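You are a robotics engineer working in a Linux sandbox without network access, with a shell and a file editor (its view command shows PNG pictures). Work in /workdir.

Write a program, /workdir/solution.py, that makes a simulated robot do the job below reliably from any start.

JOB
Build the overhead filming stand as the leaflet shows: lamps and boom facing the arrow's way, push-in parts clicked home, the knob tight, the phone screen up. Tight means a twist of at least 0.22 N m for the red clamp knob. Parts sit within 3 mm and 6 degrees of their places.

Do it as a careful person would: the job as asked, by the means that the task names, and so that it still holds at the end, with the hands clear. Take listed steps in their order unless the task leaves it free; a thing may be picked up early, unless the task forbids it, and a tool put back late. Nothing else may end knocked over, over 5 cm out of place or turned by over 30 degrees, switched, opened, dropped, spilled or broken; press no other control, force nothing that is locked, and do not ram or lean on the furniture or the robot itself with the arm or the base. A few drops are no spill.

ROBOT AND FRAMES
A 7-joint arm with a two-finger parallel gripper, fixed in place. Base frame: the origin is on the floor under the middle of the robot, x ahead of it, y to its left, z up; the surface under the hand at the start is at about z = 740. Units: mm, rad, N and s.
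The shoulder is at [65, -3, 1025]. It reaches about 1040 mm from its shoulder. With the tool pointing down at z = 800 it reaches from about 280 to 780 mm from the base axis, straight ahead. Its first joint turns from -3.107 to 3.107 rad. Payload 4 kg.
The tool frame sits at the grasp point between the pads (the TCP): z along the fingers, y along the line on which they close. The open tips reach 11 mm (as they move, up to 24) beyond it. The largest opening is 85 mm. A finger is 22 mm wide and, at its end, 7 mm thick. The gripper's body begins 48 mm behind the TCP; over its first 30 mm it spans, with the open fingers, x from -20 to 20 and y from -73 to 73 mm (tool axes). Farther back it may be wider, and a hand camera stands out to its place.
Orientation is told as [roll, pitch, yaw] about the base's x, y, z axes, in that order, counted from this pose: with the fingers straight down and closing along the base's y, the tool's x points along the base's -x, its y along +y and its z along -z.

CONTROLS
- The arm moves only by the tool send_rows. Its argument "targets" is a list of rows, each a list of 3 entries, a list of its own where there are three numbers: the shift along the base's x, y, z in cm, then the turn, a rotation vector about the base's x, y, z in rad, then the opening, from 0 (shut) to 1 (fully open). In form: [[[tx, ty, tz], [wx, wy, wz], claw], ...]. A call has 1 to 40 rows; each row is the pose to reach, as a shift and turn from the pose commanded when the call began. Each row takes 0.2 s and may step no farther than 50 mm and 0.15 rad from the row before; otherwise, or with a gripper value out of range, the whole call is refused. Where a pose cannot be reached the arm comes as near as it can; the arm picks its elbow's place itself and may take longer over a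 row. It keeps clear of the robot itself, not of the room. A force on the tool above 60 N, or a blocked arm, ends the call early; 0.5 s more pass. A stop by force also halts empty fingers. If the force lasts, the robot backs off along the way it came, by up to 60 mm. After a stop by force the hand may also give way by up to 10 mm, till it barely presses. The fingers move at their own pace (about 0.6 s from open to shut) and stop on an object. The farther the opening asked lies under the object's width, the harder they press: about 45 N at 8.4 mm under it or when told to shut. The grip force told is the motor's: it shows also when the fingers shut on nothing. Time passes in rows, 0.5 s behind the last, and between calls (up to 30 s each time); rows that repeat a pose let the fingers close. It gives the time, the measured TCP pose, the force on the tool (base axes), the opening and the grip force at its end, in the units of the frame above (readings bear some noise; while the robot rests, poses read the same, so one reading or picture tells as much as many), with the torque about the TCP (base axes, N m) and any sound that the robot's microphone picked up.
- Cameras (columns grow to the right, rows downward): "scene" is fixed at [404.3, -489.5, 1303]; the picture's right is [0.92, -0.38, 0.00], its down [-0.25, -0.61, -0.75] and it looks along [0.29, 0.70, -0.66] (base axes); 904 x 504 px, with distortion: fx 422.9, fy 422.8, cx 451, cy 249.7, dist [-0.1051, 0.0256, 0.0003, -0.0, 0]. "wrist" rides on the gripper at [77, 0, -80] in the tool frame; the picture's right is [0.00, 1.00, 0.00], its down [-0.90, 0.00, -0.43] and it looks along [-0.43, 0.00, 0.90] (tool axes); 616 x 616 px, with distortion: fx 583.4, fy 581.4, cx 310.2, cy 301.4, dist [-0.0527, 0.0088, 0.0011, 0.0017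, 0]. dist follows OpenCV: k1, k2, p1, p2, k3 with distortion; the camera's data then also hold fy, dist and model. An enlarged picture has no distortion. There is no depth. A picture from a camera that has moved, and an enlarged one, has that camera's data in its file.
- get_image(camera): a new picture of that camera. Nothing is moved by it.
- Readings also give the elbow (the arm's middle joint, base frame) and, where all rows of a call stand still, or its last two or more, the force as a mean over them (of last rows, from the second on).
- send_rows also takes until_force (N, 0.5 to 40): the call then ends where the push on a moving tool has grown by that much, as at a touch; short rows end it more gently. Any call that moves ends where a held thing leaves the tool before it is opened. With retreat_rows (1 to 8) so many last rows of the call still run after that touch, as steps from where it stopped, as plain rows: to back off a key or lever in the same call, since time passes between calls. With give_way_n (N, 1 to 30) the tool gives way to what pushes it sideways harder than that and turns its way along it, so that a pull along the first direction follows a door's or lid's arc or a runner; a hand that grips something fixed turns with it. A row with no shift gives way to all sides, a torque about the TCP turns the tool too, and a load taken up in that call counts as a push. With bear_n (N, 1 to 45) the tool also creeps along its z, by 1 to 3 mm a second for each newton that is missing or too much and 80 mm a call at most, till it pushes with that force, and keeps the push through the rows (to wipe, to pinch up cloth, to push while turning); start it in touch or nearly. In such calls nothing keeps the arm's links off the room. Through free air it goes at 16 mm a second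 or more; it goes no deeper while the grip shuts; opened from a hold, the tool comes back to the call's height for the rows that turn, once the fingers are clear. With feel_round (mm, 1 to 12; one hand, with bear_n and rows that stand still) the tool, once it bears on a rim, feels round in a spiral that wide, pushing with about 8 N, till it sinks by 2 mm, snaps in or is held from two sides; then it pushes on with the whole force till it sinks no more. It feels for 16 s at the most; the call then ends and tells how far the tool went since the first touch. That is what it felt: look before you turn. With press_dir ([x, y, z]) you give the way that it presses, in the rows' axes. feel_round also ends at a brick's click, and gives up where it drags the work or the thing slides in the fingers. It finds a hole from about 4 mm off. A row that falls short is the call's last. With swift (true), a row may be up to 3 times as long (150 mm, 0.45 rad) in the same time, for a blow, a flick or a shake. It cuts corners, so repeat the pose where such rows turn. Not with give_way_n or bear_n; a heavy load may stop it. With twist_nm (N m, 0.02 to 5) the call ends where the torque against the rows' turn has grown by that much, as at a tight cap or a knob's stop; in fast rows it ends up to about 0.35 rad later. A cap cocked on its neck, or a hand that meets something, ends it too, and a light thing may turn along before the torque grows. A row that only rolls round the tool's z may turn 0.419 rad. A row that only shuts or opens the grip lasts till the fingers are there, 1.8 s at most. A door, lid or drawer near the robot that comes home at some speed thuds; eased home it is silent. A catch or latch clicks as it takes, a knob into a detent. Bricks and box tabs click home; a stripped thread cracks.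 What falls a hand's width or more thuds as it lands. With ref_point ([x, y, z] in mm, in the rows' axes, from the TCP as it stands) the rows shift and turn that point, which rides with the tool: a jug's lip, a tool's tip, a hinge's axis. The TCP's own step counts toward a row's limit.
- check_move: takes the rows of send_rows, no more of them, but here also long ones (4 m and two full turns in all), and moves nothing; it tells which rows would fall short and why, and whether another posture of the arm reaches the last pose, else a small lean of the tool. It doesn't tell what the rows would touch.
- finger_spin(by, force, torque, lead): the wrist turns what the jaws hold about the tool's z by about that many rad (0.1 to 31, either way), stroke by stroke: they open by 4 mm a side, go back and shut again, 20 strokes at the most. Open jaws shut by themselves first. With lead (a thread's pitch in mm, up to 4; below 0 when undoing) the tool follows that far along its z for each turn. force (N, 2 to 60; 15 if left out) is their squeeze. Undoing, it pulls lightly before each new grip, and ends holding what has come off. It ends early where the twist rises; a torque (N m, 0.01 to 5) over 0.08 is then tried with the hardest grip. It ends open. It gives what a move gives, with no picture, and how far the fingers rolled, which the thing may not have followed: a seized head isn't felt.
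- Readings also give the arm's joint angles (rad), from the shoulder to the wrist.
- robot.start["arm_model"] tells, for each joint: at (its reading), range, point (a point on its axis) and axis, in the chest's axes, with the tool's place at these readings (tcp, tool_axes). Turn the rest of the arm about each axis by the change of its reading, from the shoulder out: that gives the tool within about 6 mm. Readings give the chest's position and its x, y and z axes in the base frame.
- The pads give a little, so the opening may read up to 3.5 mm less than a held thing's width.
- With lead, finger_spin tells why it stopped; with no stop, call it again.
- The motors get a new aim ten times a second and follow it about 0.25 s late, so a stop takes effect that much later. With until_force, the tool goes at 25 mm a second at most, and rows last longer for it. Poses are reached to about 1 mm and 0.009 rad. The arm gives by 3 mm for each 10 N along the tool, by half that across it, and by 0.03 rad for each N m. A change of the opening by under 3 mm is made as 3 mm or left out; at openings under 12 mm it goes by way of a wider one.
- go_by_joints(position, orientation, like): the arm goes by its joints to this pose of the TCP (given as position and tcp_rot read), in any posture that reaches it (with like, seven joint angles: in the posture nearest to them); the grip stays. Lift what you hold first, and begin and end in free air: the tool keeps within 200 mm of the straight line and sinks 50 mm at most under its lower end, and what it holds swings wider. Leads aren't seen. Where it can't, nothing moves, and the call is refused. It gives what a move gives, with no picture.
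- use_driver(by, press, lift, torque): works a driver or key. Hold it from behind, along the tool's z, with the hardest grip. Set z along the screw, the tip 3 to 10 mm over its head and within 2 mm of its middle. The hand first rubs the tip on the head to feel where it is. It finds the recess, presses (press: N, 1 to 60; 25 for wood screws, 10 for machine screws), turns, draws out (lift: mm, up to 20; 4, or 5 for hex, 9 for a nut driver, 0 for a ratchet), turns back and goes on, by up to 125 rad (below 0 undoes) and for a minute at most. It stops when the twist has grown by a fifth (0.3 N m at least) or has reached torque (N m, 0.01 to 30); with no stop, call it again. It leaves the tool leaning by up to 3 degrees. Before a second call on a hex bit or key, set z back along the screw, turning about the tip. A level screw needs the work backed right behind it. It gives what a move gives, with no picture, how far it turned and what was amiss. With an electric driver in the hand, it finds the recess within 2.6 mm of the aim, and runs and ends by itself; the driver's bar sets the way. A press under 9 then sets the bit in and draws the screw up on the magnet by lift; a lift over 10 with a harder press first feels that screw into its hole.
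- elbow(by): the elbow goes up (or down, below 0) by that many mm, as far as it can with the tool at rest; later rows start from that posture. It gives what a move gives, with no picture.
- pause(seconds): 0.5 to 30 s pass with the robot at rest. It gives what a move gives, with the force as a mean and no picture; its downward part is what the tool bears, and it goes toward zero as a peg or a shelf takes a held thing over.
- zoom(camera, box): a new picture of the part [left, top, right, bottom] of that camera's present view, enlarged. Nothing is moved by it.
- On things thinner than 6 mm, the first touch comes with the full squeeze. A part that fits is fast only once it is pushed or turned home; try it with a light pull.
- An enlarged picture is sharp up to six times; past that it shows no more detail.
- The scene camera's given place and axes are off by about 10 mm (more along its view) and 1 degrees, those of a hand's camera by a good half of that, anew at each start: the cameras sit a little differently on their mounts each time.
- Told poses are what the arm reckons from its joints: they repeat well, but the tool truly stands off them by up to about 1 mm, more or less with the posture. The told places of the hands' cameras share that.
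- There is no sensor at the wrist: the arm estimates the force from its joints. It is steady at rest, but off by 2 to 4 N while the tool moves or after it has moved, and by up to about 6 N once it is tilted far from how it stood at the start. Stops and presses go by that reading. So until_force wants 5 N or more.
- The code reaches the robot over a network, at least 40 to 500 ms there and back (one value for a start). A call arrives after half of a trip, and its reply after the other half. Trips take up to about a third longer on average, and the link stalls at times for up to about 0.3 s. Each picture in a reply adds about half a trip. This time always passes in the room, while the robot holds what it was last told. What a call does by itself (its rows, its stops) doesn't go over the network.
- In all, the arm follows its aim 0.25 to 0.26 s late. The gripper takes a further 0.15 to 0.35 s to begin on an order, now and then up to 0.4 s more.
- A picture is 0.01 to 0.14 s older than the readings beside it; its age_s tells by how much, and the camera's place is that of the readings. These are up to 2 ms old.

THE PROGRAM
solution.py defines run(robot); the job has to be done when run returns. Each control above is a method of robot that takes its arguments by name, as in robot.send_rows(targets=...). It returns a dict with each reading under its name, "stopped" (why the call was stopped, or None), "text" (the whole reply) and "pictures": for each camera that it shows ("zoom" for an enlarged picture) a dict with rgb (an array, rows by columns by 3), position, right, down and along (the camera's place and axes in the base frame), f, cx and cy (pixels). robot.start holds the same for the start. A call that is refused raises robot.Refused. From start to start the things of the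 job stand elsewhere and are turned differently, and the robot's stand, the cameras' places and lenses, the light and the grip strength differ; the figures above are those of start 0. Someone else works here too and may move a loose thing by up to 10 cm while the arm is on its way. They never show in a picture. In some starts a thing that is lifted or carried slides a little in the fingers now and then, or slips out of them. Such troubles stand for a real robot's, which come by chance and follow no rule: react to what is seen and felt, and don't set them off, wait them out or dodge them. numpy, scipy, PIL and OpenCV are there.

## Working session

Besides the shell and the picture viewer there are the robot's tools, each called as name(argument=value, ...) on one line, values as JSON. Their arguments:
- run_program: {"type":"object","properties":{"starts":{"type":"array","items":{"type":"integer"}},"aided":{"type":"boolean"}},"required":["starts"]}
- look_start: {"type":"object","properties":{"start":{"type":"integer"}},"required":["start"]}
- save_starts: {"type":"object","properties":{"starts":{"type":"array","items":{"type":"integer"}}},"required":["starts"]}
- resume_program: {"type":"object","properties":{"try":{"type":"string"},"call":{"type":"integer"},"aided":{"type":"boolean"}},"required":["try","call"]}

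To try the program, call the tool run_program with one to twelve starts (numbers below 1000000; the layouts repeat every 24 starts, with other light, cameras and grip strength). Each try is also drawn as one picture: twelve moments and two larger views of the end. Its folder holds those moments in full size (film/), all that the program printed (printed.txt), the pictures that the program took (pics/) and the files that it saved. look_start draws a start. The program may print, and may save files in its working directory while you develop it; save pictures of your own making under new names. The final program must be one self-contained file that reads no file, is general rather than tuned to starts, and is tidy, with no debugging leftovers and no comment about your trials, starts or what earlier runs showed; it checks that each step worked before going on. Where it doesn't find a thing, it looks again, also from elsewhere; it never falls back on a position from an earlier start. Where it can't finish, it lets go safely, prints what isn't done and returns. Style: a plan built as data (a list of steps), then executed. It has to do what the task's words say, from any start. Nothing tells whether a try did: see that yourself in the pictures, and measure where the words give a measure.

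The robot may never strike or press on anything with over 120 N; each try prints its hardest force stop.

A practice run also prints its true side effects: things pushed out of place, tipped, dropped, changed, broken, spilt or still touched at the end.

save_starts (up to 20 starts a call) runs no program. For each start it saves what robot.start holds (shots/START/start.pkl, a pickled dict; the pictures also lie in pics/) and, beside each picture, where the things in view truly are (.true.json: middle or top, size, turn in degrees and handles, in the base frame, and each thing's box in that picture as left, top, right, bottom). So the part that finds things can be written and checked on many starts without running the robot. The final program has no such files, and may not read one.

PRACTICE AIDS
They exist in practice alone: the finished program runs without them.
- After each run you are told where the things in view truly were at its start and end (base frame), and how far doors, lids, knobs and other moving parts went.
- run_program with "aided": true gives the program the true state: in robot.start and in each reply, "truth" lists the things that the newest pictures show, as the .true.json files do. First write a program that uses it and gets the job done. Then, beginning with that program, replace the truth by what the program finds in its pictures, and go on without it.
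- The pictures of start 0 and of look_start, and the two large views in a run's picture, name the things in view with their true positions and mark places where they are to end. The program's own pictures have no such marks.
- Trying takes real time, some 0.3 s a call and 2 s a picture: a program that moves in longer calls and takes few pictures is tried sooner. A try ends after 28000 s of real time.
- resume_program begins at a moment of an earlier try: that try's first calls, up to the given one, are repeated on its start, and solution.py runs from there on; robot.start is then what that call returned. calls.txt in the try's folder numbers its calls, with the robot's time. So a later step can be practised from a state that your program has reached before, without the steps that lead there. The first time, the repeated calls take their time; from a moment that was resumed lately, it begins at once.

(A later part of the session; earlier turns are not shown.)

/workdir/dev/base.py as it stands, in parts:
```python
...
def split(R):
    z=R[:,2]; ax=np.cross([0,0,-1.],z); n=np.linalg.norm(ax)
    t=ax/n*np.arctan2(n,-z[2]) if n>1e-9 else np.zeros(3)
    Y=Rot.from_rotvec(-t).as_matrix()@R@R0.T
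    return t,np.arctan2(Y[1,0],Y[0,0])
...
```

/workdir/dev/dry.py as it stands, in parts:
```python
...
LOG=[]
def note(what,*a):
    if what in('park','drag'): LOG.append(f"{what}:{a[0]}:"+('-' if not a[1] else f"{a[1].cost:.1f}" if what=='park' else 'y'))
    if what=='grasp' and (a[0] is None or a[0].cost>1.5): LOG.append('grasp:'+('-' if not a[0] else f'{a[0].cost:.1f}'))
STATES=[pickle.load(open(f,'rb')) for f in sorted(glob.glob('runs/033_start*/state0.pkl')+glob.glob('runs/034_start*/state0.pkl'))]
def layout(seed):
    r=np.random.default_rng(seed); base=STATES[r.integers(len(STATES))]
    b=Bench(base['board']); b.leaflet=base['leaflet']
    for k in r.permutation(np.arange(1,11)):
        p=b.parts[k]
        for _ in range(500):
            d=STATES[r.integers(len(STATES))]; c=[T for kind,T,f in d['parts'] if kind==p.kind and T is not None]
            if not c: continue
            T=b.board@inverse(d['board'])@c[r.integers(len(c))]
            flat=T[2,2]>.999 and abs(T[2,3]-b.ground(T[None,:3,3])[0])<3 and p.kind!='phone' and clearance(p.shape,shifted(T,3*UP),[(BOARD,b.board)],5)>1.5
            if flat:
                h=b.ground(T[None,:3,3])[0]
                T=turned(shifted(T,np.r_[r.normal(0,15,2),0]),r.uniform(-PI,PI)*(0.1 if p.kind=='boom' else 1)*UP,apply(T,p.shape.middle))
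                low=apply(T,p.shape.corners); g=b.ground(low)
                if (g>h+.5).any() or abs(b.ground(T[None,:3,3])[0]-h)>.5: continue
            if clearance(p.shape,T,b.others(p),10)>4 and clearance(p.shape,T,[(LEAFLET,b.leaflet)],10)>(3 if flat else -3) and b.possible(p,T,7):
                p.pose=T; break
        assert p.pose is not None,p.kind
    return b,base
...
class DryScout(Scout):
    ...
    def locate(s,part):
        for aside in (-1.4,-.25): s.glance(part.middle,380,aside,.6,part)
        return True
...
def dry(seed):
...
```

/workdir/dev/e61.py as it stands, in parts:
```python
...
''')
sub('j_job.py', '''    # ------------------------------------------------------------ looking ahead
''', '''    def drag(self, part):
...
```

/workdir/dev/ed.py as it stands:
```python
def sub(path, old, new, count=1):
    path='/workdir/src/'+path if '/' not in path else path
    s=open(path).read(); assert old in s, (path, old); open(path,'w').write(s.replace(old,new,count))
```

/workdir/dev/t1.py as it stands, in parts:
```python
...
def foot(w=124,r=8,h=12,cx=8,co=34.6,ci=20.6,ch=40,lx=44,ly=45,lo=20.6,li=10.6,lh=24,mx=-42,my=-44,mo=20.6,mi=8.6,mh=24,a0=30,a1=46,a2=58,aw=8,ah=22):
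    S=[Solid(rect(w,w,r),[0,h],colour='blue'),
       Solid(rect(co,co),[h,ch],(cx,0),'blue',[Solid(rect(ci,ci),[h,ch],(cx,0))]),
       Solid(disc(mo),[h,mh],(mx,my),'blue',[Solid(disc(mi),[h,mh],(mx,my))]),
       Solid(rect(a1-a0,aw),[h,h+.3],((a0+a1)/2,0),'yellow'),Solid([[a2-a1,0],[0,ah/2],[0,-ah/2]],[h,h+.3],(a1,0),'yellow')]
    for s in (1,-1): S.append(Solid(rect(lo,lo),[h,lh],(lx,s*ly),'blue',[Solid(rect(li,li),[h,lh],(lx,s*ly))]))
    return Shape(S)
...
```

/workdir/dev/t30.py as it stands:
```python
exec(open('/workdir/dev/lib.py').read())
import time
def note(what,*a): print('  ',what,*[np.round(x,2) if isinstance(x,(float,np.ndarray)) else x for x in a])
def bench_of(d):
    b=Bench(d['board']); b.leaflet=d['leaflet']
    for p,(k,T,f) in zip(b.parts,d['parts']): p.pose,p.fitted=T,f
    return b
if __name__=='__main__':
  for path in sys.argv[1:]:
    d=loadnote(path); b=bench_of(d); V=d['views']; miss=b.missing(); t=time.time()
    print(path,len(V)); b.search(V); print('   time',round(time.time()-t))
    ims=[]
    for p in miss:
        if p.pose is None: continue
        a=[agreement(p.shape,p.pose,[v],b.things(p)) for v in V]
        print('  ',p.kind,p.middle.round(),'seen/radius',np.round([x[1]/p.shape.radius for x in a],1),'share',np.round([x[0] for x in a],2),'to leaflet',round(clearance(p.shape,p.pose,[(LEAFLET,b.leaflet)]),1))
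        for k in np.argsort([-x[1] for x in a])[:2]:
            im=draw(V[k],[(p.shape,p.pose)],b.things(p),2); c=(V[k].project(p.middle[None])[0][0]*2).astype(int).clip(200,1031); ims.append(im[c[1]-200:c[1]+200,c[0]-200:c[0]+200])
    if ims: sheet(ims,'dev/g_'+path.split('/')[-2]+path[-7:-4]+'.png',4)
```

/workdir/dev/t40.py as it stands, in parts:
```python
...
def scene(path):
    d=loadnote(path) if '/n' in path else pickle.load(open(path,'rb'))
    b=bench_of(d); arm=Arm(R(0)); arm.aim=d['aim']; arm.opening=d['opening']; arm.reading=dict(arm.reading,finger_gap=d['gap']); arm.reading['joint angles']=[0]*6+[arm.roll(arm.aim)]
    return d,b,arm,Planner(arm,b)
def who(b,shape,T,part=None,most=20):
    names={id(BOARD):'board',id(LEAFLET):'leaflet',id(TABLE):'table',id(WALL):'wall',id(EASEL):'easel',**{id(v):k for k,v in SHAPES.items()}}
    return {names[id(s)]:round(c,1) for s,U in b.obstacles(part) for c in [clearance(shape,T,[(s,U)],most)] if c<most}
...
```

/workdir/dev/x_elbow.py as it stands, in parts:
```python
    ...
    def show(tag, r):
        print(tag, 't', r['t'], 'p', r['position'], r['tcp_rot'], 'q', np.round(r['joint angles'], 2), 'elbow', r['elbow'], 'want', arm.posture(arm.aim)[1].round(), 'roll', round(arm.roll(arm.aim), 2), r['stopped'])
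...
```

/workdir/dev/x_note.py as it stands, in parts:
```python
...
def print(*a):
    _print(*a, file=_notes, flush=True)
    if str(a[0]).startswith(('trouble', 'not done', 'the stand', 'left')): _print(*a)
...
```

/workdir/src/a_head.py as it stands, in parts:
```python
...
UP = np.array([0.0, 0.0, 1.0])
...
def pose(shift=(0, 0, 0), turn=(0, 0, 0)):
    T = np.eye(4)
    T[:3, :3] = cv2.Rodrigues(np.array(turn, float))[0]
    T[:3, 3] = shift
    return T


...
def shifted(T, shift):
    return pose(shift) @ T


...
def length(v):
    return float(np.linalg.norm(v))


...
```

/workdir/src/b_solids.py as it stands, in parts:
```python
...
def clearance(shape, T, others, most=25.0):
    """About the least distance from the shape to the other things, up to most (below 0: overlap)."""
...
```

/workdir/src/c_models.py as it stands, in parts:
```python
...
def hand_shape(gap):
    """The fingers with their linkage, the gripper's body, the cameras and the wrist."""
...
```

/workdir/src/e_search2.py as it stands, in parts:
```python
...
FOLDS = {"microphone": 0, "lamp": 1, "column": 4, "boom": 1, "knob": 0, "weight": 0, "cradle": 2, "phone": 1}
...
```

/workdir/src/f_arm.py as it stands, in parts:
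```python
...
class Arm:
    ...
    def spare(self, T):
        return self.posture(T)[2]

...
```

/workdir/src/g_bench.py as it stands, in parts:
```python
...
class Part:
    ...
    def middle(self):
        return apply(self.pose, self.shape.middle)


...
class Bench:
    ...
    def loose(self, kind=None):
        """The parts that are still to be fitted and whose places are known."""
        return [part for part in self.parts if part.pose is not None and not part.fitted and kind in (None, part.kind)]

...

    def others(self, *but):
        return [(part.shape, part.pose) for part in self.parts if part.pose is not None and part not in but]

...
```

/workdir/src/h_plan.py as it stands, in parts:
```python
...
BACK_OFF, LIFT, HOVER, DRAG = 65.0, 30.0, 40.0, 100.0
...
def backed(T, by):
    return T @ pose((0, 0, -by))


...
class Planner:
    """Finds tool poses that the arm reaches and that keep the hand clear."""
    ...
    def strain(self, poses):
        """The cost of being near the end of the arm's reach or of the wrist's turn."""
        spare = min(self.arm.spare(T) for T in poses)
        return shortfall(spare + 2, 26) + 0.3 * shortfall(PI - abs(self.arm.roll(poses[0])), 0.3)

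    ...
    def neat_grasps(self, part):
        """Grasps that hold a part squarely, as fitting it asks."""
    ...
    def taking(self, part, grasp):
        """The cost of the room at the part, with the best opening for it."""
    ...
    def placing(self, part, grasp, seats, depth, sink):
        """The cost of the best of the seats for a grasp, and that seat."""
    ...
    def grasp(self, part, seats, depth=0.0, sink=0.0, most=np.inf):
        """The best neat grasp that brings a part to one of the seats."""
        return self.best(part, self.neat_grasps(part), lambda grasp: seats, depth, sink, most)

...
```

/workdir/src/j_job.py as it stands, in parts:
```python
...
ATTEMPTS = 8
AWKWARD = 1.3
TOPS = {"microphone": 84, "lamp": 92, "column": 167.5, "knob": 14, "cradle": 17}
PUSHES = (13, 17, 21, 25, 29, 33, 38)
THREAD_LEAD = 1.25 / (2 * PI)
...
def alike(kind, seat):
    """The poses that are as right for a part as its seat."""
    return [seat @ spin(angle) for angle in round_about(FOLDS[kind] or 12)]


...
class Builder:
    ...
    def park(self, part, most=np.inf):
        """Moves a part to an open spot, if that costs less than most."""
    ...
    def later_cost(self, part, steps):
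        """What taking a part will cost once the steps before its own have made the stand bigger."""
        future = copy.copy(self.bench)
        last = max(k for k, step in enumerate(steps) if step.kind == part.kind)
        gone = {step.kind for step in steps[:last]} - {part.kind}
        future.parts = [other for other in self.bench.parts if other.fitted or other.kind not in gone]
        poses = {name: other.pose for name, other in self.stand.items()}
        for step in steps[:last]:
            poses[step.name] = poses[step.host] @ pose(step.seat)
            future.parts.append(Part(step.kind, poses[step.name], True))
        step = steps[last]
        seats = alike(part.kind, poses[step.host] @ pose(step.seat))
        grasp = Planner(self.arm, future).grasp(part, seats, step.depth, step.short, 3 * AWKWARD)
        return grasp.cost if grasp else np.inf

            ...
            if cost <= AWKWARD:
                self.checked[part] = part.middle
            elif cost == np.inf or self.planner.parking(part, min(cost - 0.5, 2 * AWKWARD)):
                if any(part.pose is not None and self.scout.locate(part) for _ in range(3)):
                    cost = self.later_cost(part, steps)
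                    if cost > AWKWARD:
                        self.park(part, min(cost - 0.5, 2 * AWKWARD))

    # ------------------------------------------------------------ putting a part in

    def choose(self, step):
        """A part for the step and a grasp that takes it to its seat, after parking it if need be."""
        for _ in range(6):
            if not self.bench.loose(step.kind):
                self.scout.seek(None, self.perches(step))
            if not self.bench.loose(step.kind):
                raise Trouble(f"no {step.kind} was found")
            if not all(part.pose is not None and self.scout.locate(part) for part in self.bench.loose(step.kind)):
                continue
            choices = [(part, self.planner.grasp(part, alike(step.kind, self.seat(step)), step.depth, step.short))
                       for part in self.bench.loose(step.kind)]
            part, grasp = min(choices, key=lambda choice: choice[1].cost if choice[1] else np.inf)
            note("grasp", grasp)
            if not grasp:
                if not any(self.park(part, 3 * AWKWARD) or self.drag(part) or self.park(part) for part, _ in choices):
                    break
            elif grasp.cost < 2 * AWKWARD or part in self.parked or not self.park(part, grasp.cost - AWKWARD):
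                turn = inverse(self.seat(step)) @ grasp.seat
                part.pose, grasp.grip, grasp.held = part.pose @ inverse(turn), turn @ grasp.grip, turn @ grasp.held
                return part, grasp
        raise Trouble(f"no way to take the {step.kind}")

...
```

```bash
cd /workdir; cat > dev/t57.py <<'EOF'
exec(open('/workdir/dev/dry.py').read().split("if __name__=='__main__':\n    for seed")[0])
d,b,arm,pl=scene('dev/dry_42.pkl')
print('foot',show(b.foot.pose))
for p in b.parts[1:]: print('   ',p.kind,p.fitted,p.middle.round(),show(p.pose), p.pose[2,:3].round(2))
seat=b.foot.pose@pose((44,45,13))
print('seat',show(seat), FOLDS['lamp'])
for p in b.loose('lamp'):
    print('lamp',p.middle.round(), p.pose[2,:3].round(2))
    n=0
    for g in pl.neat_grasps(p):
        T=p.pose@g.grip
        if T[2,2]<-.25:
            s=pl.strain([T,backed(T,BACK_OFF),shifted(T,LIFT*UP)])
            if s==np.inf: continue
            t=pl.taking(p,g)
            if t[0]==np.inf: continue
            c=pl.placing(p,g,alike('lamp',seat),12,0)[0]
            U=seat@g.held
            n+=1
            if n<30: print(g.hold.width,g.hold.centre,round(g.cost,2),'strain',round(s,2),'take',np.round(t,2),'place',c, U[:3,2].round(2),round(arm.spare(U)),who(b,hand_shape(round(g.hold.width+10)),U,p))
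    print(n)
EOF
OMP_NUM_THREADS=1 python3 dev/t57.py
```

```text
foot [624.76  -6.39 749.94] rpy [ -0.12   0.07 -89.96]
    cradle False [ 591. -182.  762.] [ 590.86 -182.77  750.06] rpy [-2.94  1.73 44.94] [-0.03 -0.05  1.  ]
    boom False [ 729. -241.  779.] [ 733.64 -217.87  751.64] rpy [  -0.01   -0.09 -101.11] [ 0. -0.  1.]
    phone False [ 605. -334.  763.] [ 604.91 -334.43  758.95] rpy [ -0.17  -0.01 -90.03] [ 0. -0.  1.]
    knob False [404.  89. 749.] [404.45  88.7  741.64] rpy [ -0.03   0.04 176.4 ] [-0. -0.  1.]
    weight False [504. 206. 754.] [506.06 205.75 747.54] rpy [  0.01 -14.23  -4.07] [0.25 0.   0.97]
    weight False [380. 206. 749.] [380.33 205.8  741.61] rpy [ 0.03  0.09 27.95] [-0.  0.  1.]
    lamp False [439. 353. 752.] [462.51 313.66 751.94] rpy [-59.96 -90.     0.  ] [ 1. -0.  0.]
    lamp False [756. 184. 796.] [756.62 184.41 750.14] rpy [  -0.02    0.   -176.22] [-0. -0.  1.]
    column False [722. -52. 833.] [722.42 -52.37 749.51] rpy [ 0.02  0.   40.09] [-0.  0.  1.]
    microphone True [582.  34. 805.] [581.76  33.56 763.08] rpy [ -0.12   0.07 -89.96] [-0. -0.  1.]
seat [669.82 -50.38 762.8 ] rpy [ -0.12   0.07 -89.96] 1
lamp [439. 353. 752.] [ 1. -0.  0.]
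36 (0, 0, 78) 2.11 strain 0.0 take [ 0. 56.] place inf [-0.    0.73 -0.69] 52 {'column': np.float64(-2.4)}
36 (0, 0, 78) 2.2 strain 0.0 take [ 0. 56.] place inf [-0.    0.78 -0.62] 44 {'column': np.float64(1.3)}
36 (0, 0, 78) 2.29 strain 0.0 take [ 0. 56.] place inf [-0.    0.84 -0.55] 37 {'column': np.float64(3.4)}
36 (0, 0, 78) 2.38 strain 0.0 take [ 0. 56.] place inf [-0.    0.88 -0.47] 29 {'column': np.float64(5.6)}
36 (0, 0, 78) 1.59 strain 0.0 take [ 0. 56.] place inf [-0.    0.92 -0.39] 20 {'column': np.float64(5.7)}
36 (0, 0, 78) 1.77 strain 0.0 take [ 0. 56.] place inf [-0.    0.92 -0.39] 19 {'column': np.float64(5.7)}
36 (0, 0, 78) 1.68 strain 0.0 take [ 0. 56.] place inf [-0.    0.95 -0.3 ] 10 {'column': np.float64(6.5)}
36 (0, 0, 78) 1.86 strain 0.0 take [ 0. 56.] place inf [-0.    0.95 -0.3 ] 9 {'column': np.float64(5.9)}
36 (0, 0, 78) 1.77 strain 0.0 take [ 0. 56.] place inf [-0.    0.98 -0.22] 1 {'column': np.float64(6.3)}
36 (0, 0, 78) 1.95 strain 0.0 take [ 0. 56.] place inf [-0.    0.98 -0.22] -1 {'column': np.float64(5.8)}
36 (0, 0, 78) 1.86 strain 0.0 take [ 0. 56.] place inf [-0.    0.99 -0.13] -9 {'cradle': np.float64(13.8), 'column': np.float64(5.6)}
36 (0, 0, 78) 2.04 strain 0.0 take [ 0. 56.] place inf [-0.    0.99 -0.13] -11 {'cradle': np.float64(13.6), 'column': np.float64(5.7)}
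36 (0, 0, 78) 1.95 strain 0.0 take [ 0. 56.] place inf [-0.    1.   -0.04] -18 {'board': np.float64(15.7), 'cradle': np.float64(3.0), 'boom': np.float64(18.9), 'column': np.float64(6.4)}
36 (0, 0, 78) 2.13 strain 0.0 take [ 0. 56.] place inf [-0.    1.   -0.04] -18 {'board': np.float64(15.6), 'cradle': np.float64(2.8), 'boom': np.float64(18.7), 'column': np.float64(6.3)}
36 (0, 0, 78) 2.04 strain 0.0 take [ 0. 56.] place inf [-0.    1.    0.05] -21 {'board': np.float64(16.3), 'cradle': np.float64(0.7), 'boom': np.float64(10.1), 'phone': np.float64(8.3), 'column': np.float64(6.3), 'table': np.float64(16.3)}
36 (0, 0, 78) 2.22 strain 0.0 take [ 0. 56.] place inf [-0.    1.    0.05] -21 {'board': np.float64(16.3), 'cradle': np.float64(-1.0), 'boom': np.float64(10.2), 'phone': np.float64(8.3), 'column': np.float64(6.2), 'table': np.float64(16.3)}
36 (0, 0, 78) 2.13 strain 0.0 take [ 0. 56.] place inf [-0.    0.99  0.14] -24 {'board': np.float64(-6.2), 'cradle': np.float64(-4.2), 'boom': np.float64(-12.3), 'phone': np.float64(-17.7), 'column': np.float64(5.7), 'table': np.float64(-6.0)}
36 (0, 0, 78) 2.31 strain 0.0 take [ 0. 56.] place inf [-0.    0.99  0.14] -24 {'board': np.float64(-5.8), 'cradle': np.float64(-3.6), 'boom': np.float64(-12.0), 'phone': np.float64(-17.3), 'column': np.float64(5.6), 'table': np.float64(-5.3)}
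36 (0, 0, 78) 2.22 strain 0.0 take [ 0. 56.] place inf [-0.    0.97  0.23] -29 {'board': np.float64(-27.6), 'cradle': np.float64(-16.6), 'boom': np.float64(-25.7), 'phone': np.float64(-43.9), 'column': np.float64(6.3), 'table': np.float64(-19.9)}
36 (0, 0, 78) 2.4 strain 0.0 take [ 0. 56.] place inf [-0.    0.97  0.23] -30 {'board': np.float64(-27.1), 'cradle': np.float64(-15.3), 'boom': np.float64(-25.6), 'phone': np.float64(-43.4), 'column': np.float64(5.9), 'table': np.float64(-19.9)}
36 (0, 0, 78) 1.86 strain 0.0 take [ 0. 56.] place inf [-0.    0.97  0.23] -29 {'board': np.float64(-27.6), 'cradle': np.float64(-16.6), 'boom': np.float64(-25.7), 'phone': np.float64(-43.9), 'column': np.float64(6.3), 'table': np.float64(-19.9)}
36 (0, 0, 78) 2.04 strain 0.0 take [ 0. 56.] place inf [-0.    0.97  0.23] -30 {'board': np.float64(-27.1), 'cradle': np.float64(-15.3), 'boom': np.float64(-25.6), 'phone': np.float64(-43.4), 'column': np.float64(5.9), 'table': np.float64(-19.9)}
36 (0, 0, 78) 1.77 strain 0.0 take [ 0. 56.] place inf [-0.    0.99  0.14] -24 {'board': np.float64(-13.0), 'cradle': np.float64(-16.9), 'boom': np.float64(-12.3), 'phone': np.float64(-17.7), 'column': np.float64(5.7), 'table': np.float64(-19.1)}
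36 (0, 0, 78) 1.95 strain 0.0 take [ 0. 56.] place inf [-0.    0.99  0.14] -24 {'board': np.float64(-13.0), 'cradle': np.float64(-16.8), 'boom': np.float64(-12.0), 'phone': np.float64(-17.3), 'column': np.float64(5.6), 'table': np.float64(-19.1)}
36 (0, 0, 78) 1.68 strain 0.0 take [ 0. 56.] place inf [-0.    1.    0.05] -21 {'board': np.float64(-13.0), 'cradle': np.float64(-22.5), 'boom': np.float64(-6.7), 'phone': np.float64(8.3), 'column': np.float64(6.3), 'table': np.float64(-17.7)}
36 (0, 0, 78) 1.86 strain 0.0 take [ 0. 56.] place inf [-0.    1.    0.05] -21 {'board': np.float64(-13.0), 'cradle': np.float64(-21.6), 'boom': np.float64(-7.3), 'phone': np.float64(8.3), 'column': np.float64(6.2), 'table': np.float64(-17.7)}
36 (0, 0, 78) 1.59 strain 0.0 take [ 0. 56.] place inf [-0.    1.   -0.04] -18 {'board': np.float64(-4.2), 'cradle': np.float64(-11.7), 'boom': np.float64(-6.0), 'column': np.float64(6.4), 'table': np.float64(-7.6)}
36 (0, 0, 78) 1.77 strain 0.0 take [ 0. 56.] place inf [-0.    1.   -0.04] -18 {'board': np.float64(-4.2), 'cradle': np.float64(-11.9), 'boom': np.float64(-6.1), 'column': np.float64(6.3), 'table': np.float64(-7.6)}
36 (0, 0, 78) 1.5 strain 0.0 take [ 0. 56.] place inf [-0.    0.99 -0.13] -9 {'board': np.float64(0.5), 'cradle': np.float64(-6.3), 'boom': np.float64(5.3), 'column': np.float64(5.6), 'table': np.float64(0.5)}
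56
lamp [756. 184. 796.] [-0. -0.  1.]
36 (0, 0, 78) 0.27 strain 0.06 take [ 0. 56.] place inf [-0.    0.09 -1.  ] 99 {'column': np.float64(-14.3)}
36 (0, 0, 78) 0.51 strain 0.08 take [ 0. 56.] place inf [-0.    0.09 -1.  ] 98 {'column': np.float64(-10.9)}
36 (0, 0, 78) 0.69 strain 0.1 take [ 0. 56.] place inf [-0.    0.09 -1.  ] 97 {'column': np.float64(-11.1)}
36 (0, 0, 78) 1.06 strain 0.0 take [ 0. 56.] place inf [-0.    0.18 -0.98] 95 {'column': np.float64(-12.0)}
36 (0, 0, 78) 1.3 strain 0.0 take [ 0. 56.] place inf [-0.    0.18 -0.98] 94 {'column': np.float64(-10.7)}
36 (0, 0, 78) 1.48 strain 0.0 take [ 0. 56.] place inf [-0.    0.18 -0.98] 94 {'column': np.float64(-11.4)}
36 (0, 0, 78) 1.15 strain 0.0 take [ 0. 56.] place inf [-0.    0.27 -0.96] 91 {'column': np.float64(-11.9)}
36 (0, 0, 78) 1.39 strain 0.0 take [ 0. 56.] place inf [-0.    0.27 -0.96] 90 {'column': np.float64(-11.4)}
36 (0, 0, 78) 1.57 strain 0.0 take [ 0. 56.] place inf [-0.    0.27 -0.96] 90 {'column': np.float64(-11.3)}
36 (0, 0, 78) 1.24 strain 0.0 take [ 0. 56.] place inf [-0.    0.35 -0.94] 86 {'column': np.float64(-11.4)}
36 (0, 0, 78) 1.48 strain 0.0 take [ 0. 56.] place inf [-0.    0.35 -0.94] 86 {'column': np.float64(-11.7)}
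36 (0, 0, 78) 1.66 strain 0.0 take [ 0. 56.] place inf [-0.    0.35 -0.94] 85 {'column': np.float64(-11.0)}
36 (0, 0, 78) 1.33 strain 0.0 take [ 0. 56.] place inf [-0.    0.44 -0.9 ] 81 {'column': np.float64(-11.2)}
36 (0, 0, 78) 1.57 strain 0.0 take [ 0. 56.] place inf [-0.    0.44 -0.9 ] 80 {'column': np.float64(-11.7)}
36 (0, 0, 78) 1.75 strain 0.0 take [ 0. 56.] place inf [-0.    0.44 -0.9 ] 80 {'column': np.float64(-10.3)}
36 (0, 0, 78) 1.42 strain 0.0 take [ 0. 56.] place inf [-0.    0.52 -0.86] 75 {'column': np.float64(-10.4)}
36 (0, 0, 78) 1.66 strain 0.0 take [ 0. 56.] place inf [-0.    0.52 -0.86] 75 {'column': np.float64(-11.4)}
36 (0, 0, 78) 1.84 strain 0.0 take [ 0. 56.] place inf [-0.    0.52 -0.86] 74 {'column': np.float64(-10.0)}
36 (0, 0, 78) 1.51 strain 0.0 take [ 0. 56.] place inf [-0.    0.59 -0.81] 69 {'column': np.float64(-9.4)}
36 (0, 0, 78) 1.75 strain 0.0 take [ 0. 56.] place inf [-0.    0.59 -0.81] 68 {'column': np.float64(-11.3)}
36 (0, 0, 78) 1.93 strain 0.0 take [ 0. 56.] place inf [-0.    0.59 -0.81] 68 {'column': np.float64(-9.6)}
36 (0, 0, 78) 1.6 strain 0.0 take [ 0. 56.] place inf [-0.    0.66 -0.75] 62 {'column': np.float64(-8.0)}
36 (0, 0, 78) 1.84 strain 0.0 take [ 0. 56.] place inf [-0.    0.66 -0.75] 62 {'column': np.float64(-9.4)}
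36 (0, 0, 78) 2.02 strain 0.0 take [ 0. 56.] place inf [-0.    0.66 -0.75] 61 {'column': np.float64(-9.4)}
36 (0, 0, 78) 1.69 strain 0.0 take [ 0. 56.] place inf [-0.    0.73 -0.69] 55 {'column': np.float64(-5.6)}
36 (0, 0, 78) 1.93 strain 0.0 take [ 0. 56.] place inf [-0.    0.73 -0.69] 55 {'column': np.float64(-7.5)}
36 (0, 0, 78) 2.11 strain 0.0 take [ 0. 56.] place inf [-0.    0.73 -0.69] 54 {'column': np.float64(-8.5)}
36 (0, 0, 78) 1.78 strain 0.0 take [ 0. 56.] place inf [-0.    0.78 -0.62] 48 {'column': np.float64(-3.6)}
36 (0, 0, 78) 2.02 strain 0.0 take [ 0. 56.] place inf [-0.    0.78 -0.62] 47 {'column': np.float64(-5.4)}
155<sys>:0: UserWarning: Gimbal lock detected. Setting third angle to zero since it is not possible to uniquely determine all angles.
```

```bash
cd /workdir; cat dev/dry_a.txt; cat src/i_scout.py; cat dev/ed.py; cat dev/build.py
```

```text
15 ok 38 park:knob:0.7
16 ok 7
17 ok 11
18 ok 10 park:knob:0.0
19 ok 8 park:weight:0.0
# ---------------------------------------------------------------- looking

FOOT_VIEWS = [(0.6, 0.85), (1.6, 0.05), (PI, 0.15), (-1.6, 0.75), (-0.5, 0.4)]
SURVEY = [(330, 90, -0.6, 0.5), (170, 110, -0.5, 0.4), (10, 110, -0.3, 0.4), (-150, 110, -0.9, 0.45),
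          (-300, 110, -0.2, 0.5), (-330, -120, -0.3, 0.3), (-150, -150, -0.9, 0.3), (40, -150, -0.4, 0.15),
          (260, -120, -0.9, 0.4)]
WIDE_SURVEY = [(480, 0, -0.3, 0.5), (360, 280, -0.3, 0.7), (100, 200, -1.2, 0.6), (0, 220, 0.9, 0.7),
               (-100, 220, -0.3, 0.7), (-280, 300, -0.3, 0.7), (-450, 250, -0.3, 0.6), (-520, 0, -0.3, 0.5)]
NEAR_SURVEY = [(-450, -300, -0.3, 0.3), (-280, -300, -1.2, 0.2), (-100, -290, -1.4, 0.1), (100, -290, 1.4, 0.1),
               (280, -300, 1.2, 0.2), (450, -300, -0.3, 0.3)]
KIT_SHAPE = Shape(FOOT.solids + BOARD.solids, 3.0)
ALL_YAWS = np.radians(np.arange(0, 360, 3))


def visit(arm, goal):
    """Moves high above the table, before anything is known of what stands on it."""
    return any(arm.follow(between(arm.aim, goal, arm.turns_to(between(arm.aim, goal)))) for _ in range(2))


def foot_guesses(arm):
    """Rough poses of the foot: from the fixed camera, then from the wrist camera all round the robot."""
    yield spot_foot(View(arm.robot.start["pictures"]["scene"]), (0, 0), 800, 6.0, ALL_YAWS, 420)[0]
    found = []
    for bearing in np.radians(np.arange(120, -121, -30)):
        target = apply(spin(bearing), (560, 0, TABLE_HEIGHT))
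        visit(arm, viewing(target, 480, bearing - 0.3, 0.5))
        found.append(spot_foot(arm.look(), target, 200, 4.0, ALL_YAWS, 110))
    yield from (T for T, _ in sorted(found, key=second, reverse=True)[:3])


def find_foot(arm):
    """The foot's pose and close views of it, which also tell how the wrist camera sits on its mount."""
    arm.unwind()
    visit(arm, shifted(arm.aim, max(0, 1040 - arm.aim[2, 3]) * UP))
    for foot in foot_guesses(arm):
        out = heading(foot[:3, 3])
        visit(arm, viewing(apply(foot, (0, 0, 20)), 420, out + 0.6, 0.55))
        foot, share = fit_foot(arm.look(), foot, 90)
        if share > 0.35:
            views = []
            for aside, slant in FOOT_VIEWS:
                visit(arm, viewing(apply(foot, (0, 0, 20)), 370 if slant < 0.6 else 430, out + aside, slant))
                views.append(arm.look(apply(foot, FOOT.corners), 15))
            return guess_mount([fit_foot(view, foot, 40)[0] for view in views], views, arm.mount), views
    raise Trouble("the foot was not found")


class Scout:
    """Keeps the bench's model up to date by looking."""

    def __init__(self, arm):
        foot, close = find_foot(arm)
        self.arm, self.bench = arm, Bench(foot)
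        self.planner = Planner(arm, self.bench)
        views = self.tour(SURVEY)
        self.bench.board = self.bench.foot.pose = calibrate(KIT_SHAPE, foot, close + views, arm.mount)
        self.bench.fit_leaflet(views)
        self.survey(views)

    def glance(self, target, distance, aside, slant, part=None):
        self.planner.head_for(self.planner.vantage(target, distance, aside, slant, part))
        return self.arm.look()

    def tour(self, stops):
        return [self.glance(apply(self.bench.board, (x, y, 20)), 450, aside, slant) for x, y, aside, slant in stops]

    def survey(self, views):
        """Searches views of the board for the missing parts, then the table behind it and in front of it."""
        self.bench.search(views, RESTS[:1], GOOD_MERIT)
        for stops in (WIDE_SURVEY, NEAR_SURVEY):
            if self.bench.missing():
                self.bench.search(views + self.tour(stops))
        note("survey", self.bench)

    def seek(self, place=None, perches=None):
        """Looks for the missing parts round a place, then on the stand's perches, then everywhere."""
        bench, views = self.bench, []
        if place is not None:
            x, y, _ = apply(inverse(bench.board), place)
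            views = self.tour([(x + dx, min(y + dy, 220), aside, 0.5) for dx, dy, aside in
                               ((60, 40, -1.2), (-60, 40, -0.3), (-60, -60, -1.0), (60, -60, 0.5))])
            bench.review(views)
            bench.search(views, RESTS[:2], GOOD_MERIT)
            note("seek", bench)
        if bench.missing() and perches:
            above = [self.glance(np.mean(perches, 0), 380, aside, 0.55) for aside in (-1.4, -0.4, 0.6)]
            bench.search(above, RESTS, GOOD_MERIT, perches)
            note("perch", bench)
        if bench.missing():
            views += self.tour(SURVEY)
            bench.review(views)
            self.survey(views)

    def locate(self, part):
        """Fits a loose part anew from two sides and tells if it is there; seeks it or its neighbours if they are gone."""
        place = part.middle
        views = [self.glance(place, 380, aside, 0.6, part) for aside in (-1.4, -0.25)]
        T, worth = self.bench.settle(part, part.pose, views)
        note("locate", part, T, worth, views)
        part.pose = T if worth > LEAST_MERIT else None
        lost = len(self.bench.missing()) - (part.pose is None)
        self.bench.review(views)
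        if len(self.bench.missing()) > lost:
            self.seek(place)
        return part.pose is T

    def inspect(self, part, seat):
        """Fits a part near a seat from two sides, and with it the stand; gives its pose, or None if it is not there."""
        bench, slack = self.bench, (np.eye(3), (2, 2, 3, 0.03, 0.03, 0.1))
        yaws = (0, PI / 18, -PI / 18) if part.kind == "knob" else (0,)
        for sides, slant in (((-1.4, -0.25), 0.8), ((-0.8, 0.6), 0.6)):
            views = [self.glance(apply(seat, part.shape.middle), 300, aside, slant, part) for aside in sides]
            T, worth = max((bench.refit(part, seat @ pose((0, 0, up), (0, 0, yaw)), views, (3, *FINE), slack)
                            for up in (0, 4) for yaw in yaws), key=second)
            note("inspect", part, T, worth, views)
            if worth > LEAST_MERIT:
                break
        if part.kind == "lamp":
            T = max(T, T @ spin(PI), key=lambda U: bench.yellowness(part, U, views))
        for other in bench.parts:
            if other.fitted and other is not part and other.kind in ("boom", "cradle"):
                U, good = bench.refit(other, other.pose, views, (3, *FINE), (np.eye(3), (1.5, 1.5, 0.7, 0.02, 0.02, 0.02)))
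                note("stand", other, U, good, views)
                other.pose = U if good > LEAST_MERIT else other.pose
        return T if worth > LEAST_MERIT else None


def sub(path, old, new, count=1):
    path='/workdir/src/'+path if '/' not in path else path
    s=open(path).read(); assert old in s, (path, old); open(path,'w').write(s.replace(old,new,count))
"""build.py [resume state file] -> debug solution.py ; build.py final -> clean solution.py"""
import glob,sys,re
s=''.join(open(f).read().rstrip()+'\n\n\n' for f in sorted(glob.glob('/workdir/src/*.py')))
s=re.sub(r'\n{4,}','\n\n\n',s)
if sys.argv[1:]==['final']:
    s=re.sub(r'^ *note\(.*\)\n','',s,flags=re.M)
else:
    s+=f'RESUME = {(sys.argv[1:] or [''])[0].strip('-')!r}\nUPTO = {(sys.argv[2:] or [99])[0]}\n'+open('/workdir/dev/x_note.py').read()
open('/workdir/solution.py','w').write(s.rstrip()+'\n')
compile(s,'solution.py','exec')
```

```bash
cd /workdir; pkill -f dry.py; cat > /tmp/e.py <<'EOF'
exec(open('/workdir/dev/ed.py').read())
sub('g_bench.py','''    def others(self, *but):
''','''    def without(self, parts):
        """The bench as it would be with these parts gone."""
        bench = copy.copy(self)
        bench.parts = [part for part in self.parts if part not in parts]
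        return bench

    def others(self, *but):
''')
sub('j_job.py','''        future = copy.copy(self.bench)
        last =''','''        last =''')
sub('j_job.py','''        future.parts = [other for other in self.bench.parts if other.fitted or other.kind not in gone]
''','''        future = self.bench.without([other for other in self.bench.loose() if other.kind in gone])
''')
sub('j_job.py','''    # ------------------------------------------------------------ putting a part in
''','''    def make_room(self, step, place, most):
        """Parks one of the loose parts round a place, if the step would cost less than most without them."""
        def far(part):
            return length((part.middle - place)[:2])

        near = sorted((part for part in self.bench.loose() if 0 < far(part) < ELBOW_ROOM), key=far)
        planner, seats = Planner(self.arm, self.bench.without(near)), alike(step.kind, self.seat(step))
        if near and any(planner.grasp(part, seats, step.depth, step.short, most) for part in self.bench.loose(step.kind)):
            note("room", step.kind, [part.kind for part in near])
            return any(part.pose is not None and self.scout.locate(part) and self.park(part, min(most, 3 * AWKWARD))
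                       for part in near)

    # ------------------------------------------------------------ putting a part in
''')
sub('j_job.py','''AWKWARD = 1.3
''','''AWKWARD = 1.3
ELBOW_ROOM = 130.0
''')
sub('j_job.py','''            note("grasp", grasp)
            if not grasp:
''','''            note("grasp", grasp)
            cost = grasp.cost if grasp else np.inf
            if cost > 2 * AWKWARD and self.make_room(step, self.seat(step)[:3, 3], cost - AWKWARD):
                continue
            if not grasp:
''')
EOF
python3 /tmp/e.py; grep -n "def choose" -A28 src/j_job.py
```

```text
213:    def choose(self, step):
214-        """A part for the step and a grasp that takes it to its seat, after parking it if need be."""
215-        for _ in range(6):
216-            if not self.bench.loose(step.kind):
217-                self.scout.seek(None, self.perches(step))
218-            if not self.bench.loose(step.kind):
219-                raise Trouble(f"no {step.kind} was found")
220-            if not all(part.pose is not None and self.scout.locate(part) for part in self.bench.loose(step.kind)):
221-                continue
222-            choices = [(part, self.planner.grasp(part, alike(step.kind, self.seat(step)), step.depth, step.short))
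223-                       for part in self.bench.loose(step.kind)]
224-            part, grasp = min(choices, key=lambda choice: choice[1].cost if choice[1] else np.inf)
225-            note("grasp", grasp)
226-            cost = grasp.cost if grasp else np.inf
227-            if cost > 2 * AWKWARD and self.make_room(step, self.seat(step)[:3, 3], cost - AWKWARD):
228-                continue
229-            if not grasp:
230-                if not any(self.park(part, 3 * AWKWARD) or self.drag(part) or self.park(part) for part, _ in choices):
231-                    break
232-            elif grasp.cost < 2 * AWKWARD or part in self.parked or not self.park(part, grasp.cost - AWKWARD):
233-                turn = inverse(self.seat(step)) @ grasp.seat
234-                part.pose, grasp.grip, grasp.held = part.pose @ inverse(turn), turn @ grasp.grip, turn @ grasp.held
235-                return part, grasp
236-        raise Trouble(f"no way to take the {step.kind}")
237-
238-    def insert(self, step):
239-        """Lines the held part up over its seat and slides it in.
240-
241-        If it stays on the rim the hand feels for the hole, unless it holds the part so far out that this would tip it.
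```

```bash
cd /workdir; cat > /tmp/e.py <<'EOF'
exec(open('/workdir/dev/ed.py').read())
s=open('/workdir/src/j_job.py').read()
a=s.index('    def make_room('); b=s.index('    # ------------------------------------------------------------ putting a part in')
s=s[:a]+'''    def make_room(self, step, most):
        """Tries to park the part that is most in the way, if the step would cost less than most on a clear bench."""
        seats = alike(step.kind, self.seat(step))
        for part in self.bench.loose(step.kind):
            others = [other for other in self.bench.loose() if other is not part and other not in self.parked]
            grasp = Planner(self.arm, self.bench.without(others)).grasp(part, seats, step.depth, step.short, most)
            if grasp and others:
                hand, tools = hand_shape(round(grasp.opening)), (part.pose @ grasp.grip, grasp.seat @ grasp.held)
                other = min(others, key=lambda other: min(clearance(hand, backed(T, by), [(other.shape, other.pose)], 40)
                                                          for T in tools for by in (0, BACK_OFF)))
                note("room", other.kind, grasp)
                self.parked.add(other)
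                if self.scout.locate(other):
                    self.park(other, min(most, 3 * AWKWARD))
                return True
        return False

'''+s[b:]
open('/workdir/src/j_job.py','w').write(s)
sub('j_job.py','''ELBOW_ROOM = 130.0
''','')
sub('j_job.py','self.make_room(step, self.seat(step)[:3, 3], cost - AWKWARD)','self.make_room(step, cost - AWKWARD)')
sub('/workdir/dev/dry.py',"if what in('park','drag'): LOG","if what=='room': LOG.append(f'room:{a[0]}:{a[1].cost:.1f}')\n    if what in('park','drag'): LOG")
sub('/workdir/dev/dry.py',"    r=np.random.default_rng(seed);","""    if seed>=1000:
        base=STATES[seed-1000]; b=bench_of(base); return b,base
    r=np.random.default_rng(seed);""")
EOF
python3 /tmp/e.py; ls -d runs/033_start* runs/034_start*; grep -n "def bench_of" -A10 dev/t30.py; export OMP_NUM_THREADS=1; (timeout 550 python3 dev/dry.py 42 43 > dev/dry_c.txt 2>&1;  timeout 450 python3 dev/dry.py 1012 1024 >> dev/dry_c.txt 2>&1 ) & timeout 550 python3 dev/dry.py 1000 1012 > dev/dry_d.txt 2>&1; wait; cat dev/dry_c.txt dev/dry_d.txt
```

```text
runs/033_start85
runs/033_start86
runs/033_start87
runs/033_start88
runs/033_start89
runs/033_start90
runs/033_start91
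runs/033_start92
runs/033_start93
runs/033_start94
runs/033_start95
runs/033_start96
runs/034_start100
runs/034_start101
runs/034_start102
runs/034_start103
runs/034_start104
runs/034_start105
runs/034_start106
runs/034_start107
runs/034_start108
runs/034_start97
runs/034_start98
runs/034_start99
4:def bench_of(d):
5-    b=Bench(d['board']); b.leaflet=d['leaflet']
6-    for p,(k,T,f) in zip(b.parts,d['parts']): p.pose,p.fitted=T,f
7-    return b
8-if __name__=='__main__':
9-  for path in sys.argv[1:]:
10-    d=loadnote(path); b=bench_of(d); V=d['views']; miss=b.missing(); t=time.time()
11-    print(path,len(V)); b.search(V); print('   time',round(time.time()-t))
12-    ims=[]
13-    for p in miss:
14-        if p.pose is None: continue
42 ok 18 grasp:2.8 room:column:0.0 park:column:0.0
1012 ok 7 park:weight:0.0
1013 ok 10
1014 ok 8
1015 ok 5
1016 ok 14 park:weight:0.0 grasp:1.9
1017 ok 35 park:knob:0.5
1018 ok 7
1019 ok 10
1020 ok 16 grasp:4.2 room:column:0.9 park:column:0.0
1021 ok 8
1022 ok 13 park:weight:0.0 park:weight:0.0 grasp:2.7 park:column:-
1023 ok 7 park:weight:0.0
1000 ok 7 park:cradle:0.0
1001 ok 10
1002 ok 8 park:weight:0.0
1003 ok 8 park:weight:0.0
1004 ok 8 park:cradle:0.0
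1005 ok 6 park:cradle:0.0
```

```bash
cd /workdir; export OMP_NUM_THREADS=1; cat > dev/t58.py <<'EOF'
exec(open('/workdir/dev/dry.py').read().split("if __name__=='__main__':\n    for seed")[0])
import faulthandler; faulthandler.dump_traceback_later(int(sys.argv[2]),exit=True)
t0=time.time()
def note(what,*a):
    print(round(time.time()-t0),what,*[f'{x.cost:.2f}' if isinstance(x,Grasp) else x if isinstance(x,(str,int,float)) or x is None else '.' for x in a],flush=True)
b,base=layout(int(sys.argv[1]))
for p in b.parts[1:]: print('   ',p.kind,p.pose is not None and (p.middle.round(),'tilt',np.degrees(np.arccos(min(1,p.pose[2,2]))).round(),who(b,p.shape,shifted(p.pose,4*UP),p,25)))
dry(int(sys.argv[1]))
EOF
(timeout 200 python3 dev/dry.py 1007 1012 > dev/dry_c.txt 2>&1 &) ; python3 dev/t58.py 1006 150 2>&1 | tail -60; cat dev/dry_c.txt; grep -E "park|drag|grasp |trouble|STEP" runs/033_start91/printed.txt | cut -c1-150 | head -40
```

```text
    weight (array([510., 196., 756.]), 'tilt', np.float64(0.0), {'board': np.float64(3.0), 'table': np.float64(3.0)})
    weight (array([394., 194., 751.]), 'tilt', np.float64(14.0), {'table': np.float64(1.9)})
    lamp (array([670., 240., 798.]), 'tilt', np.float64(0.0), {'board': np.float64(0.2), 'table': np.float64(5.7)})
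    lamp (array([738., 339., 788.]), 'tilt', np.float64(0.0), {'board': np.float64(5.0), 'table': np.float64(4.6)})
    column (array([684.,  27., 834.]), 'tilt', np.float64(0.0), {'board': np.float64(3.8), 'table': np.float64(3.8)})
    microphone (array([733., 138., 783.]), 'tilt', np.float64(0.0), {'board': np.float64(4.7), 'table': np.float64(3.7)})
0 ahead cradle 0.7317422792082361
3 ahead boom 1.2777944004548911
4 ahead phone inf
37 park phone None
38 ahead knob 0.002396775756144837
38 ahead weight 0.0035220986046611696
38 ahead weight 0.011948840605716243
39 grasp 0.01
39 pressed 13 -7.0 9 0
39 ahead phone inf
71 park phone None
72 grasp 0.30
73 pressed 13 -7.0 9 0
73 pressed 17 -7.0 9 0
73 pressed 21 -7.0 9 0
73 pressed 25 -7.0 9 0
73 pressed 29 -7.0 9 0
73 pressed 33 -7.0 9 0
73 pressed 38 -7.0 9 0
73 ahead phone inf
109 park phone None
110 grasp 0.11
110 pressed 13 -7.0 9 0
110 pressed 17 -7.0 9 0
110 pressed 21 -7.0 9 0
110 pressed 25 -7.0 9 0
110 pressed 29 -7.0 9 0
110 pressed 33 -7.0 9 0
110 pressed 38 -7.0 9 0
110 ahead phone inf
145 park phone None
145 grasp 0.01
145 pressed 13 -7.0 9 0
145 pressed 17 -7.0 9 0
145 pressed 21 -7.0 9 0
145 pressed 25 -7.0 9 0
145 pressed 29 -7.0 9 0
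145 pressed 33 -7.0 9 0
145 pressed 38 -7.0 9 0
145 ahead phone inf
Timeout (0:02:30)!
Thread 0x00007fb2f2cf9780 (most recent call first):
  File "/workdir/src/b_solids.py", line 142 in distances
  File "/workdir/src/b_solids.py", line 156 in clearance
  File "/workdir/src/h_plan.py", line 188 in lacks
  File "/workdir/src/h_plan.py", line 151 in rough_grasps
  File "/workdir/src/h_plan.py", line 225 in best
  File "/workdir/src/h_plan.py", line 249 in parking
  File "/workdir/src/j_job.py", line 144 in park
  File "/workdir/src/j_job.py", line 196 in clear_ahead
  File "/workdir/src/j_job.py", line 396 in perform
  File "<string>", line 71 in dry
  File "/workdir/dev/t58.py", line 8 in <module>
1007 ok 7 park:knob:0.0
1008 ok 7
1009 ok 8
1010 ok 7 park:weight:0.0
1011 ok 41 grasp:- park:lamp:- drag:lamp:y
```

```bash
cd /workdir; export OMP_NUM_THREADS=1; python3 dev/t58.py 1006 3 2>&1 | head -6; head -c 3000 runs/033_start91/printed.txt; echo; grep -ciE "park" runs/033_start91/printed.txt runs/035_start115/printed.txt; cat dev/x_note.py | head -60
```

```text
    cradle (array([ 535., -101.,  762.]), 'tilt', np.float64(0.0), {'board': np.float64(4.5), 'table': np.float64(4.5)})
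    boom (array([ 682., -167.,  777.]), 'tilt', np.float64(0.0), {'board': np.float64(4.2), 'phone': np.float64(0.6), 'table': np.float64(4.2)})
    phone (array([ 696., -155.,  745.]), 'tilt', np.float64(5.0), {'board': np.float64(-4.5), 'boom': np.float64(-7.3), 'table': np.float64(-10.7)})
    knob (array([564., 266., 757.]), 'tilt', np.float64(0.0), {'board': np.float64(3.4), 'table': np.float64(3.4)})
    weight (array([510., 196., 756.]), 'tilt', np.float64(0.0), {'board': np.float64(3.0), 'table': np.float64(3.0)})
    weight (array([394., 194., 751.]), 'tilt', np.float64(14.0), {'table': np.float64(1.9)})
the stand is built

runs/033_start91/printed.txt:0
runs/035_start115/printed.txt:0
import pickle as _pickle, os as _os, traceback as _tb
from PIL import Image as _Image
np.set_printoptions(precision=2, suppress=True, linewidth=170)
_n = [0, 0]
_O = {}
_notes = open('notes.txt', 'w'); _print = print
def print(*a):
    _print(*a, file=_notes, flush=True)
    if str(a[0]).startswith(('trouble', 'not done', 'the stand', 'left')): _print(*a)
import time as _time
_T = {}; _t0 = _time.time(); _log = open('log.txt', 'w')
def _show(T): return f"{T[:3,3]} rpy {Rotation.from_matrix(T[:3,:3]).as_euler('xyz',degrees=True).round(1)}"
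def _pack(views): return [(v.K, v.told, v.hand[0][1], v.gap, cv2.imencode('.jpg', v.rgb, [1, 95])[1]) for v in views]
def _state():
    b, arm = _O['bench'], _O['arm']
    return dict(board=b.board, leaflet=b.leaflet, mount=arm.mount, parts=[(p.kind, p.pose, p.fitted) for p in b.parts], aim=arm.aim, gap=arm.gap, opening=arm.opening, snaps=arm.snaps, pops=arm.pops)
def note(what, *a):
    if a and isinstance(a[0], Part) and len(a) == 4:
        part, T, worth, views = a
        _n[0] += 1
        was = T if part.pose is None else part.pose
        print(f"  [{_n[0]}] {what} {part.kind} m {worth:.2f} d {T[:3,3]-was[:3,3]} {np.degrees(turn_between(was,T)).round(1)} at {_show(T)}")
        ims = []
        for v in views:
            im = v.rgb.copy()
            p = visible_edges(part.shape, T, v, _O['bench'].things(part), 500)[0]
            for q in v.project(apply(T, p))[0]:
                cv2.circle(im, tuple(int(x) for x in np.round(q * 16)), 10, (0, 255, 0), -1, cv2.LINE_AA, 4)
            ims.append(im)
        _Image.fromarray(np.hstack(ims)).save(f"n{_n[0]:03d}_{what.replace(' ','_')}_{part.kind}.jpg", quality=85)
        _pickle.dump(dict(_state(), what=what, kind=part.kind, T=T, prior=part.pose, index=_O['bench'].parts.index(part) if part in _O['bench'].parts else None, views=_pack(views)), open(f"n{_n[0]:03d}.pkl", "wb"))
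    elif a and isinstance(a[0], Bench):
        print(' ', what, '; '.join(f"{p.kind[:4]} " + ('MISSING' if p.pose is None else f"{p.middle.round().astype(int)} t{np.degrees(np.arccos(min(1,p.pose[2,2]))):.0f}") for p in a[0].parts if not p.fitted))
    elif what == 'STEP':
        B = _O['builder']
        print(f"STEP {a[0]} {PLAN[a[0]].name} after call {_n[1]} t {B.arm.reading['t']} wall {_time.time()-_t0:.0f} cpu {_time.process_time():.0f}", {k: round(v) for k, v in _T.items()})
        _pickle.dump(dict(_state(), step=a[0], call=_n[1], stand={k: B.bench.parts.index(p) for k, p in B.stand.items()}, shoulder=B.arm.shoulder,
                          lens=(B.arm.lens.K, B.arm.lens.rgb.shape)), open(f"state{a[0]}.pkl", "wb"))
    else:
        print(" ", what, *[f"cost {x.cost:.2f} w {x.hold.width} skew {x.skew:.2f} open {x.opening} grip {_show(x.grip @ DOWN)}" if isinstance(x, Grasp) else round(float(x), 2) if isinstance(x, float) else x for x in a])
def _keep(cls, name):
    old = cls.__init__
    def init(self, *a): _O[name] = self; old(self, *a)
    cls.__init__ = init
_keep(Arm, 'arm'); _keep(Bench, 'bench'); _keep(Builder, 'builder')
_view = Arm.view
def _view2(self, picture):
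    v = _view(self, picture); v.gap = self.gap; return v
Arm.view = _view2
_search = Bench.search
def _search2(self, views, *a):
    _n[0] += 1
    _pickle.dump(dict(_state(), what='search', views=_pack(views)), open(f"n{_n[0]:03d}.pkl", "wb"))
    print(f"  [{_n[0]}] search for", [p.kind for p in self.missing()], 'in', len(views), 'views')
    return _search(self, views, *a)
Bench.search = _search2
class _Spy:
    def __init__(self, robot): self._r = robot
    def __getattr__(self, name):
        f = getattr(self._r, name)
```

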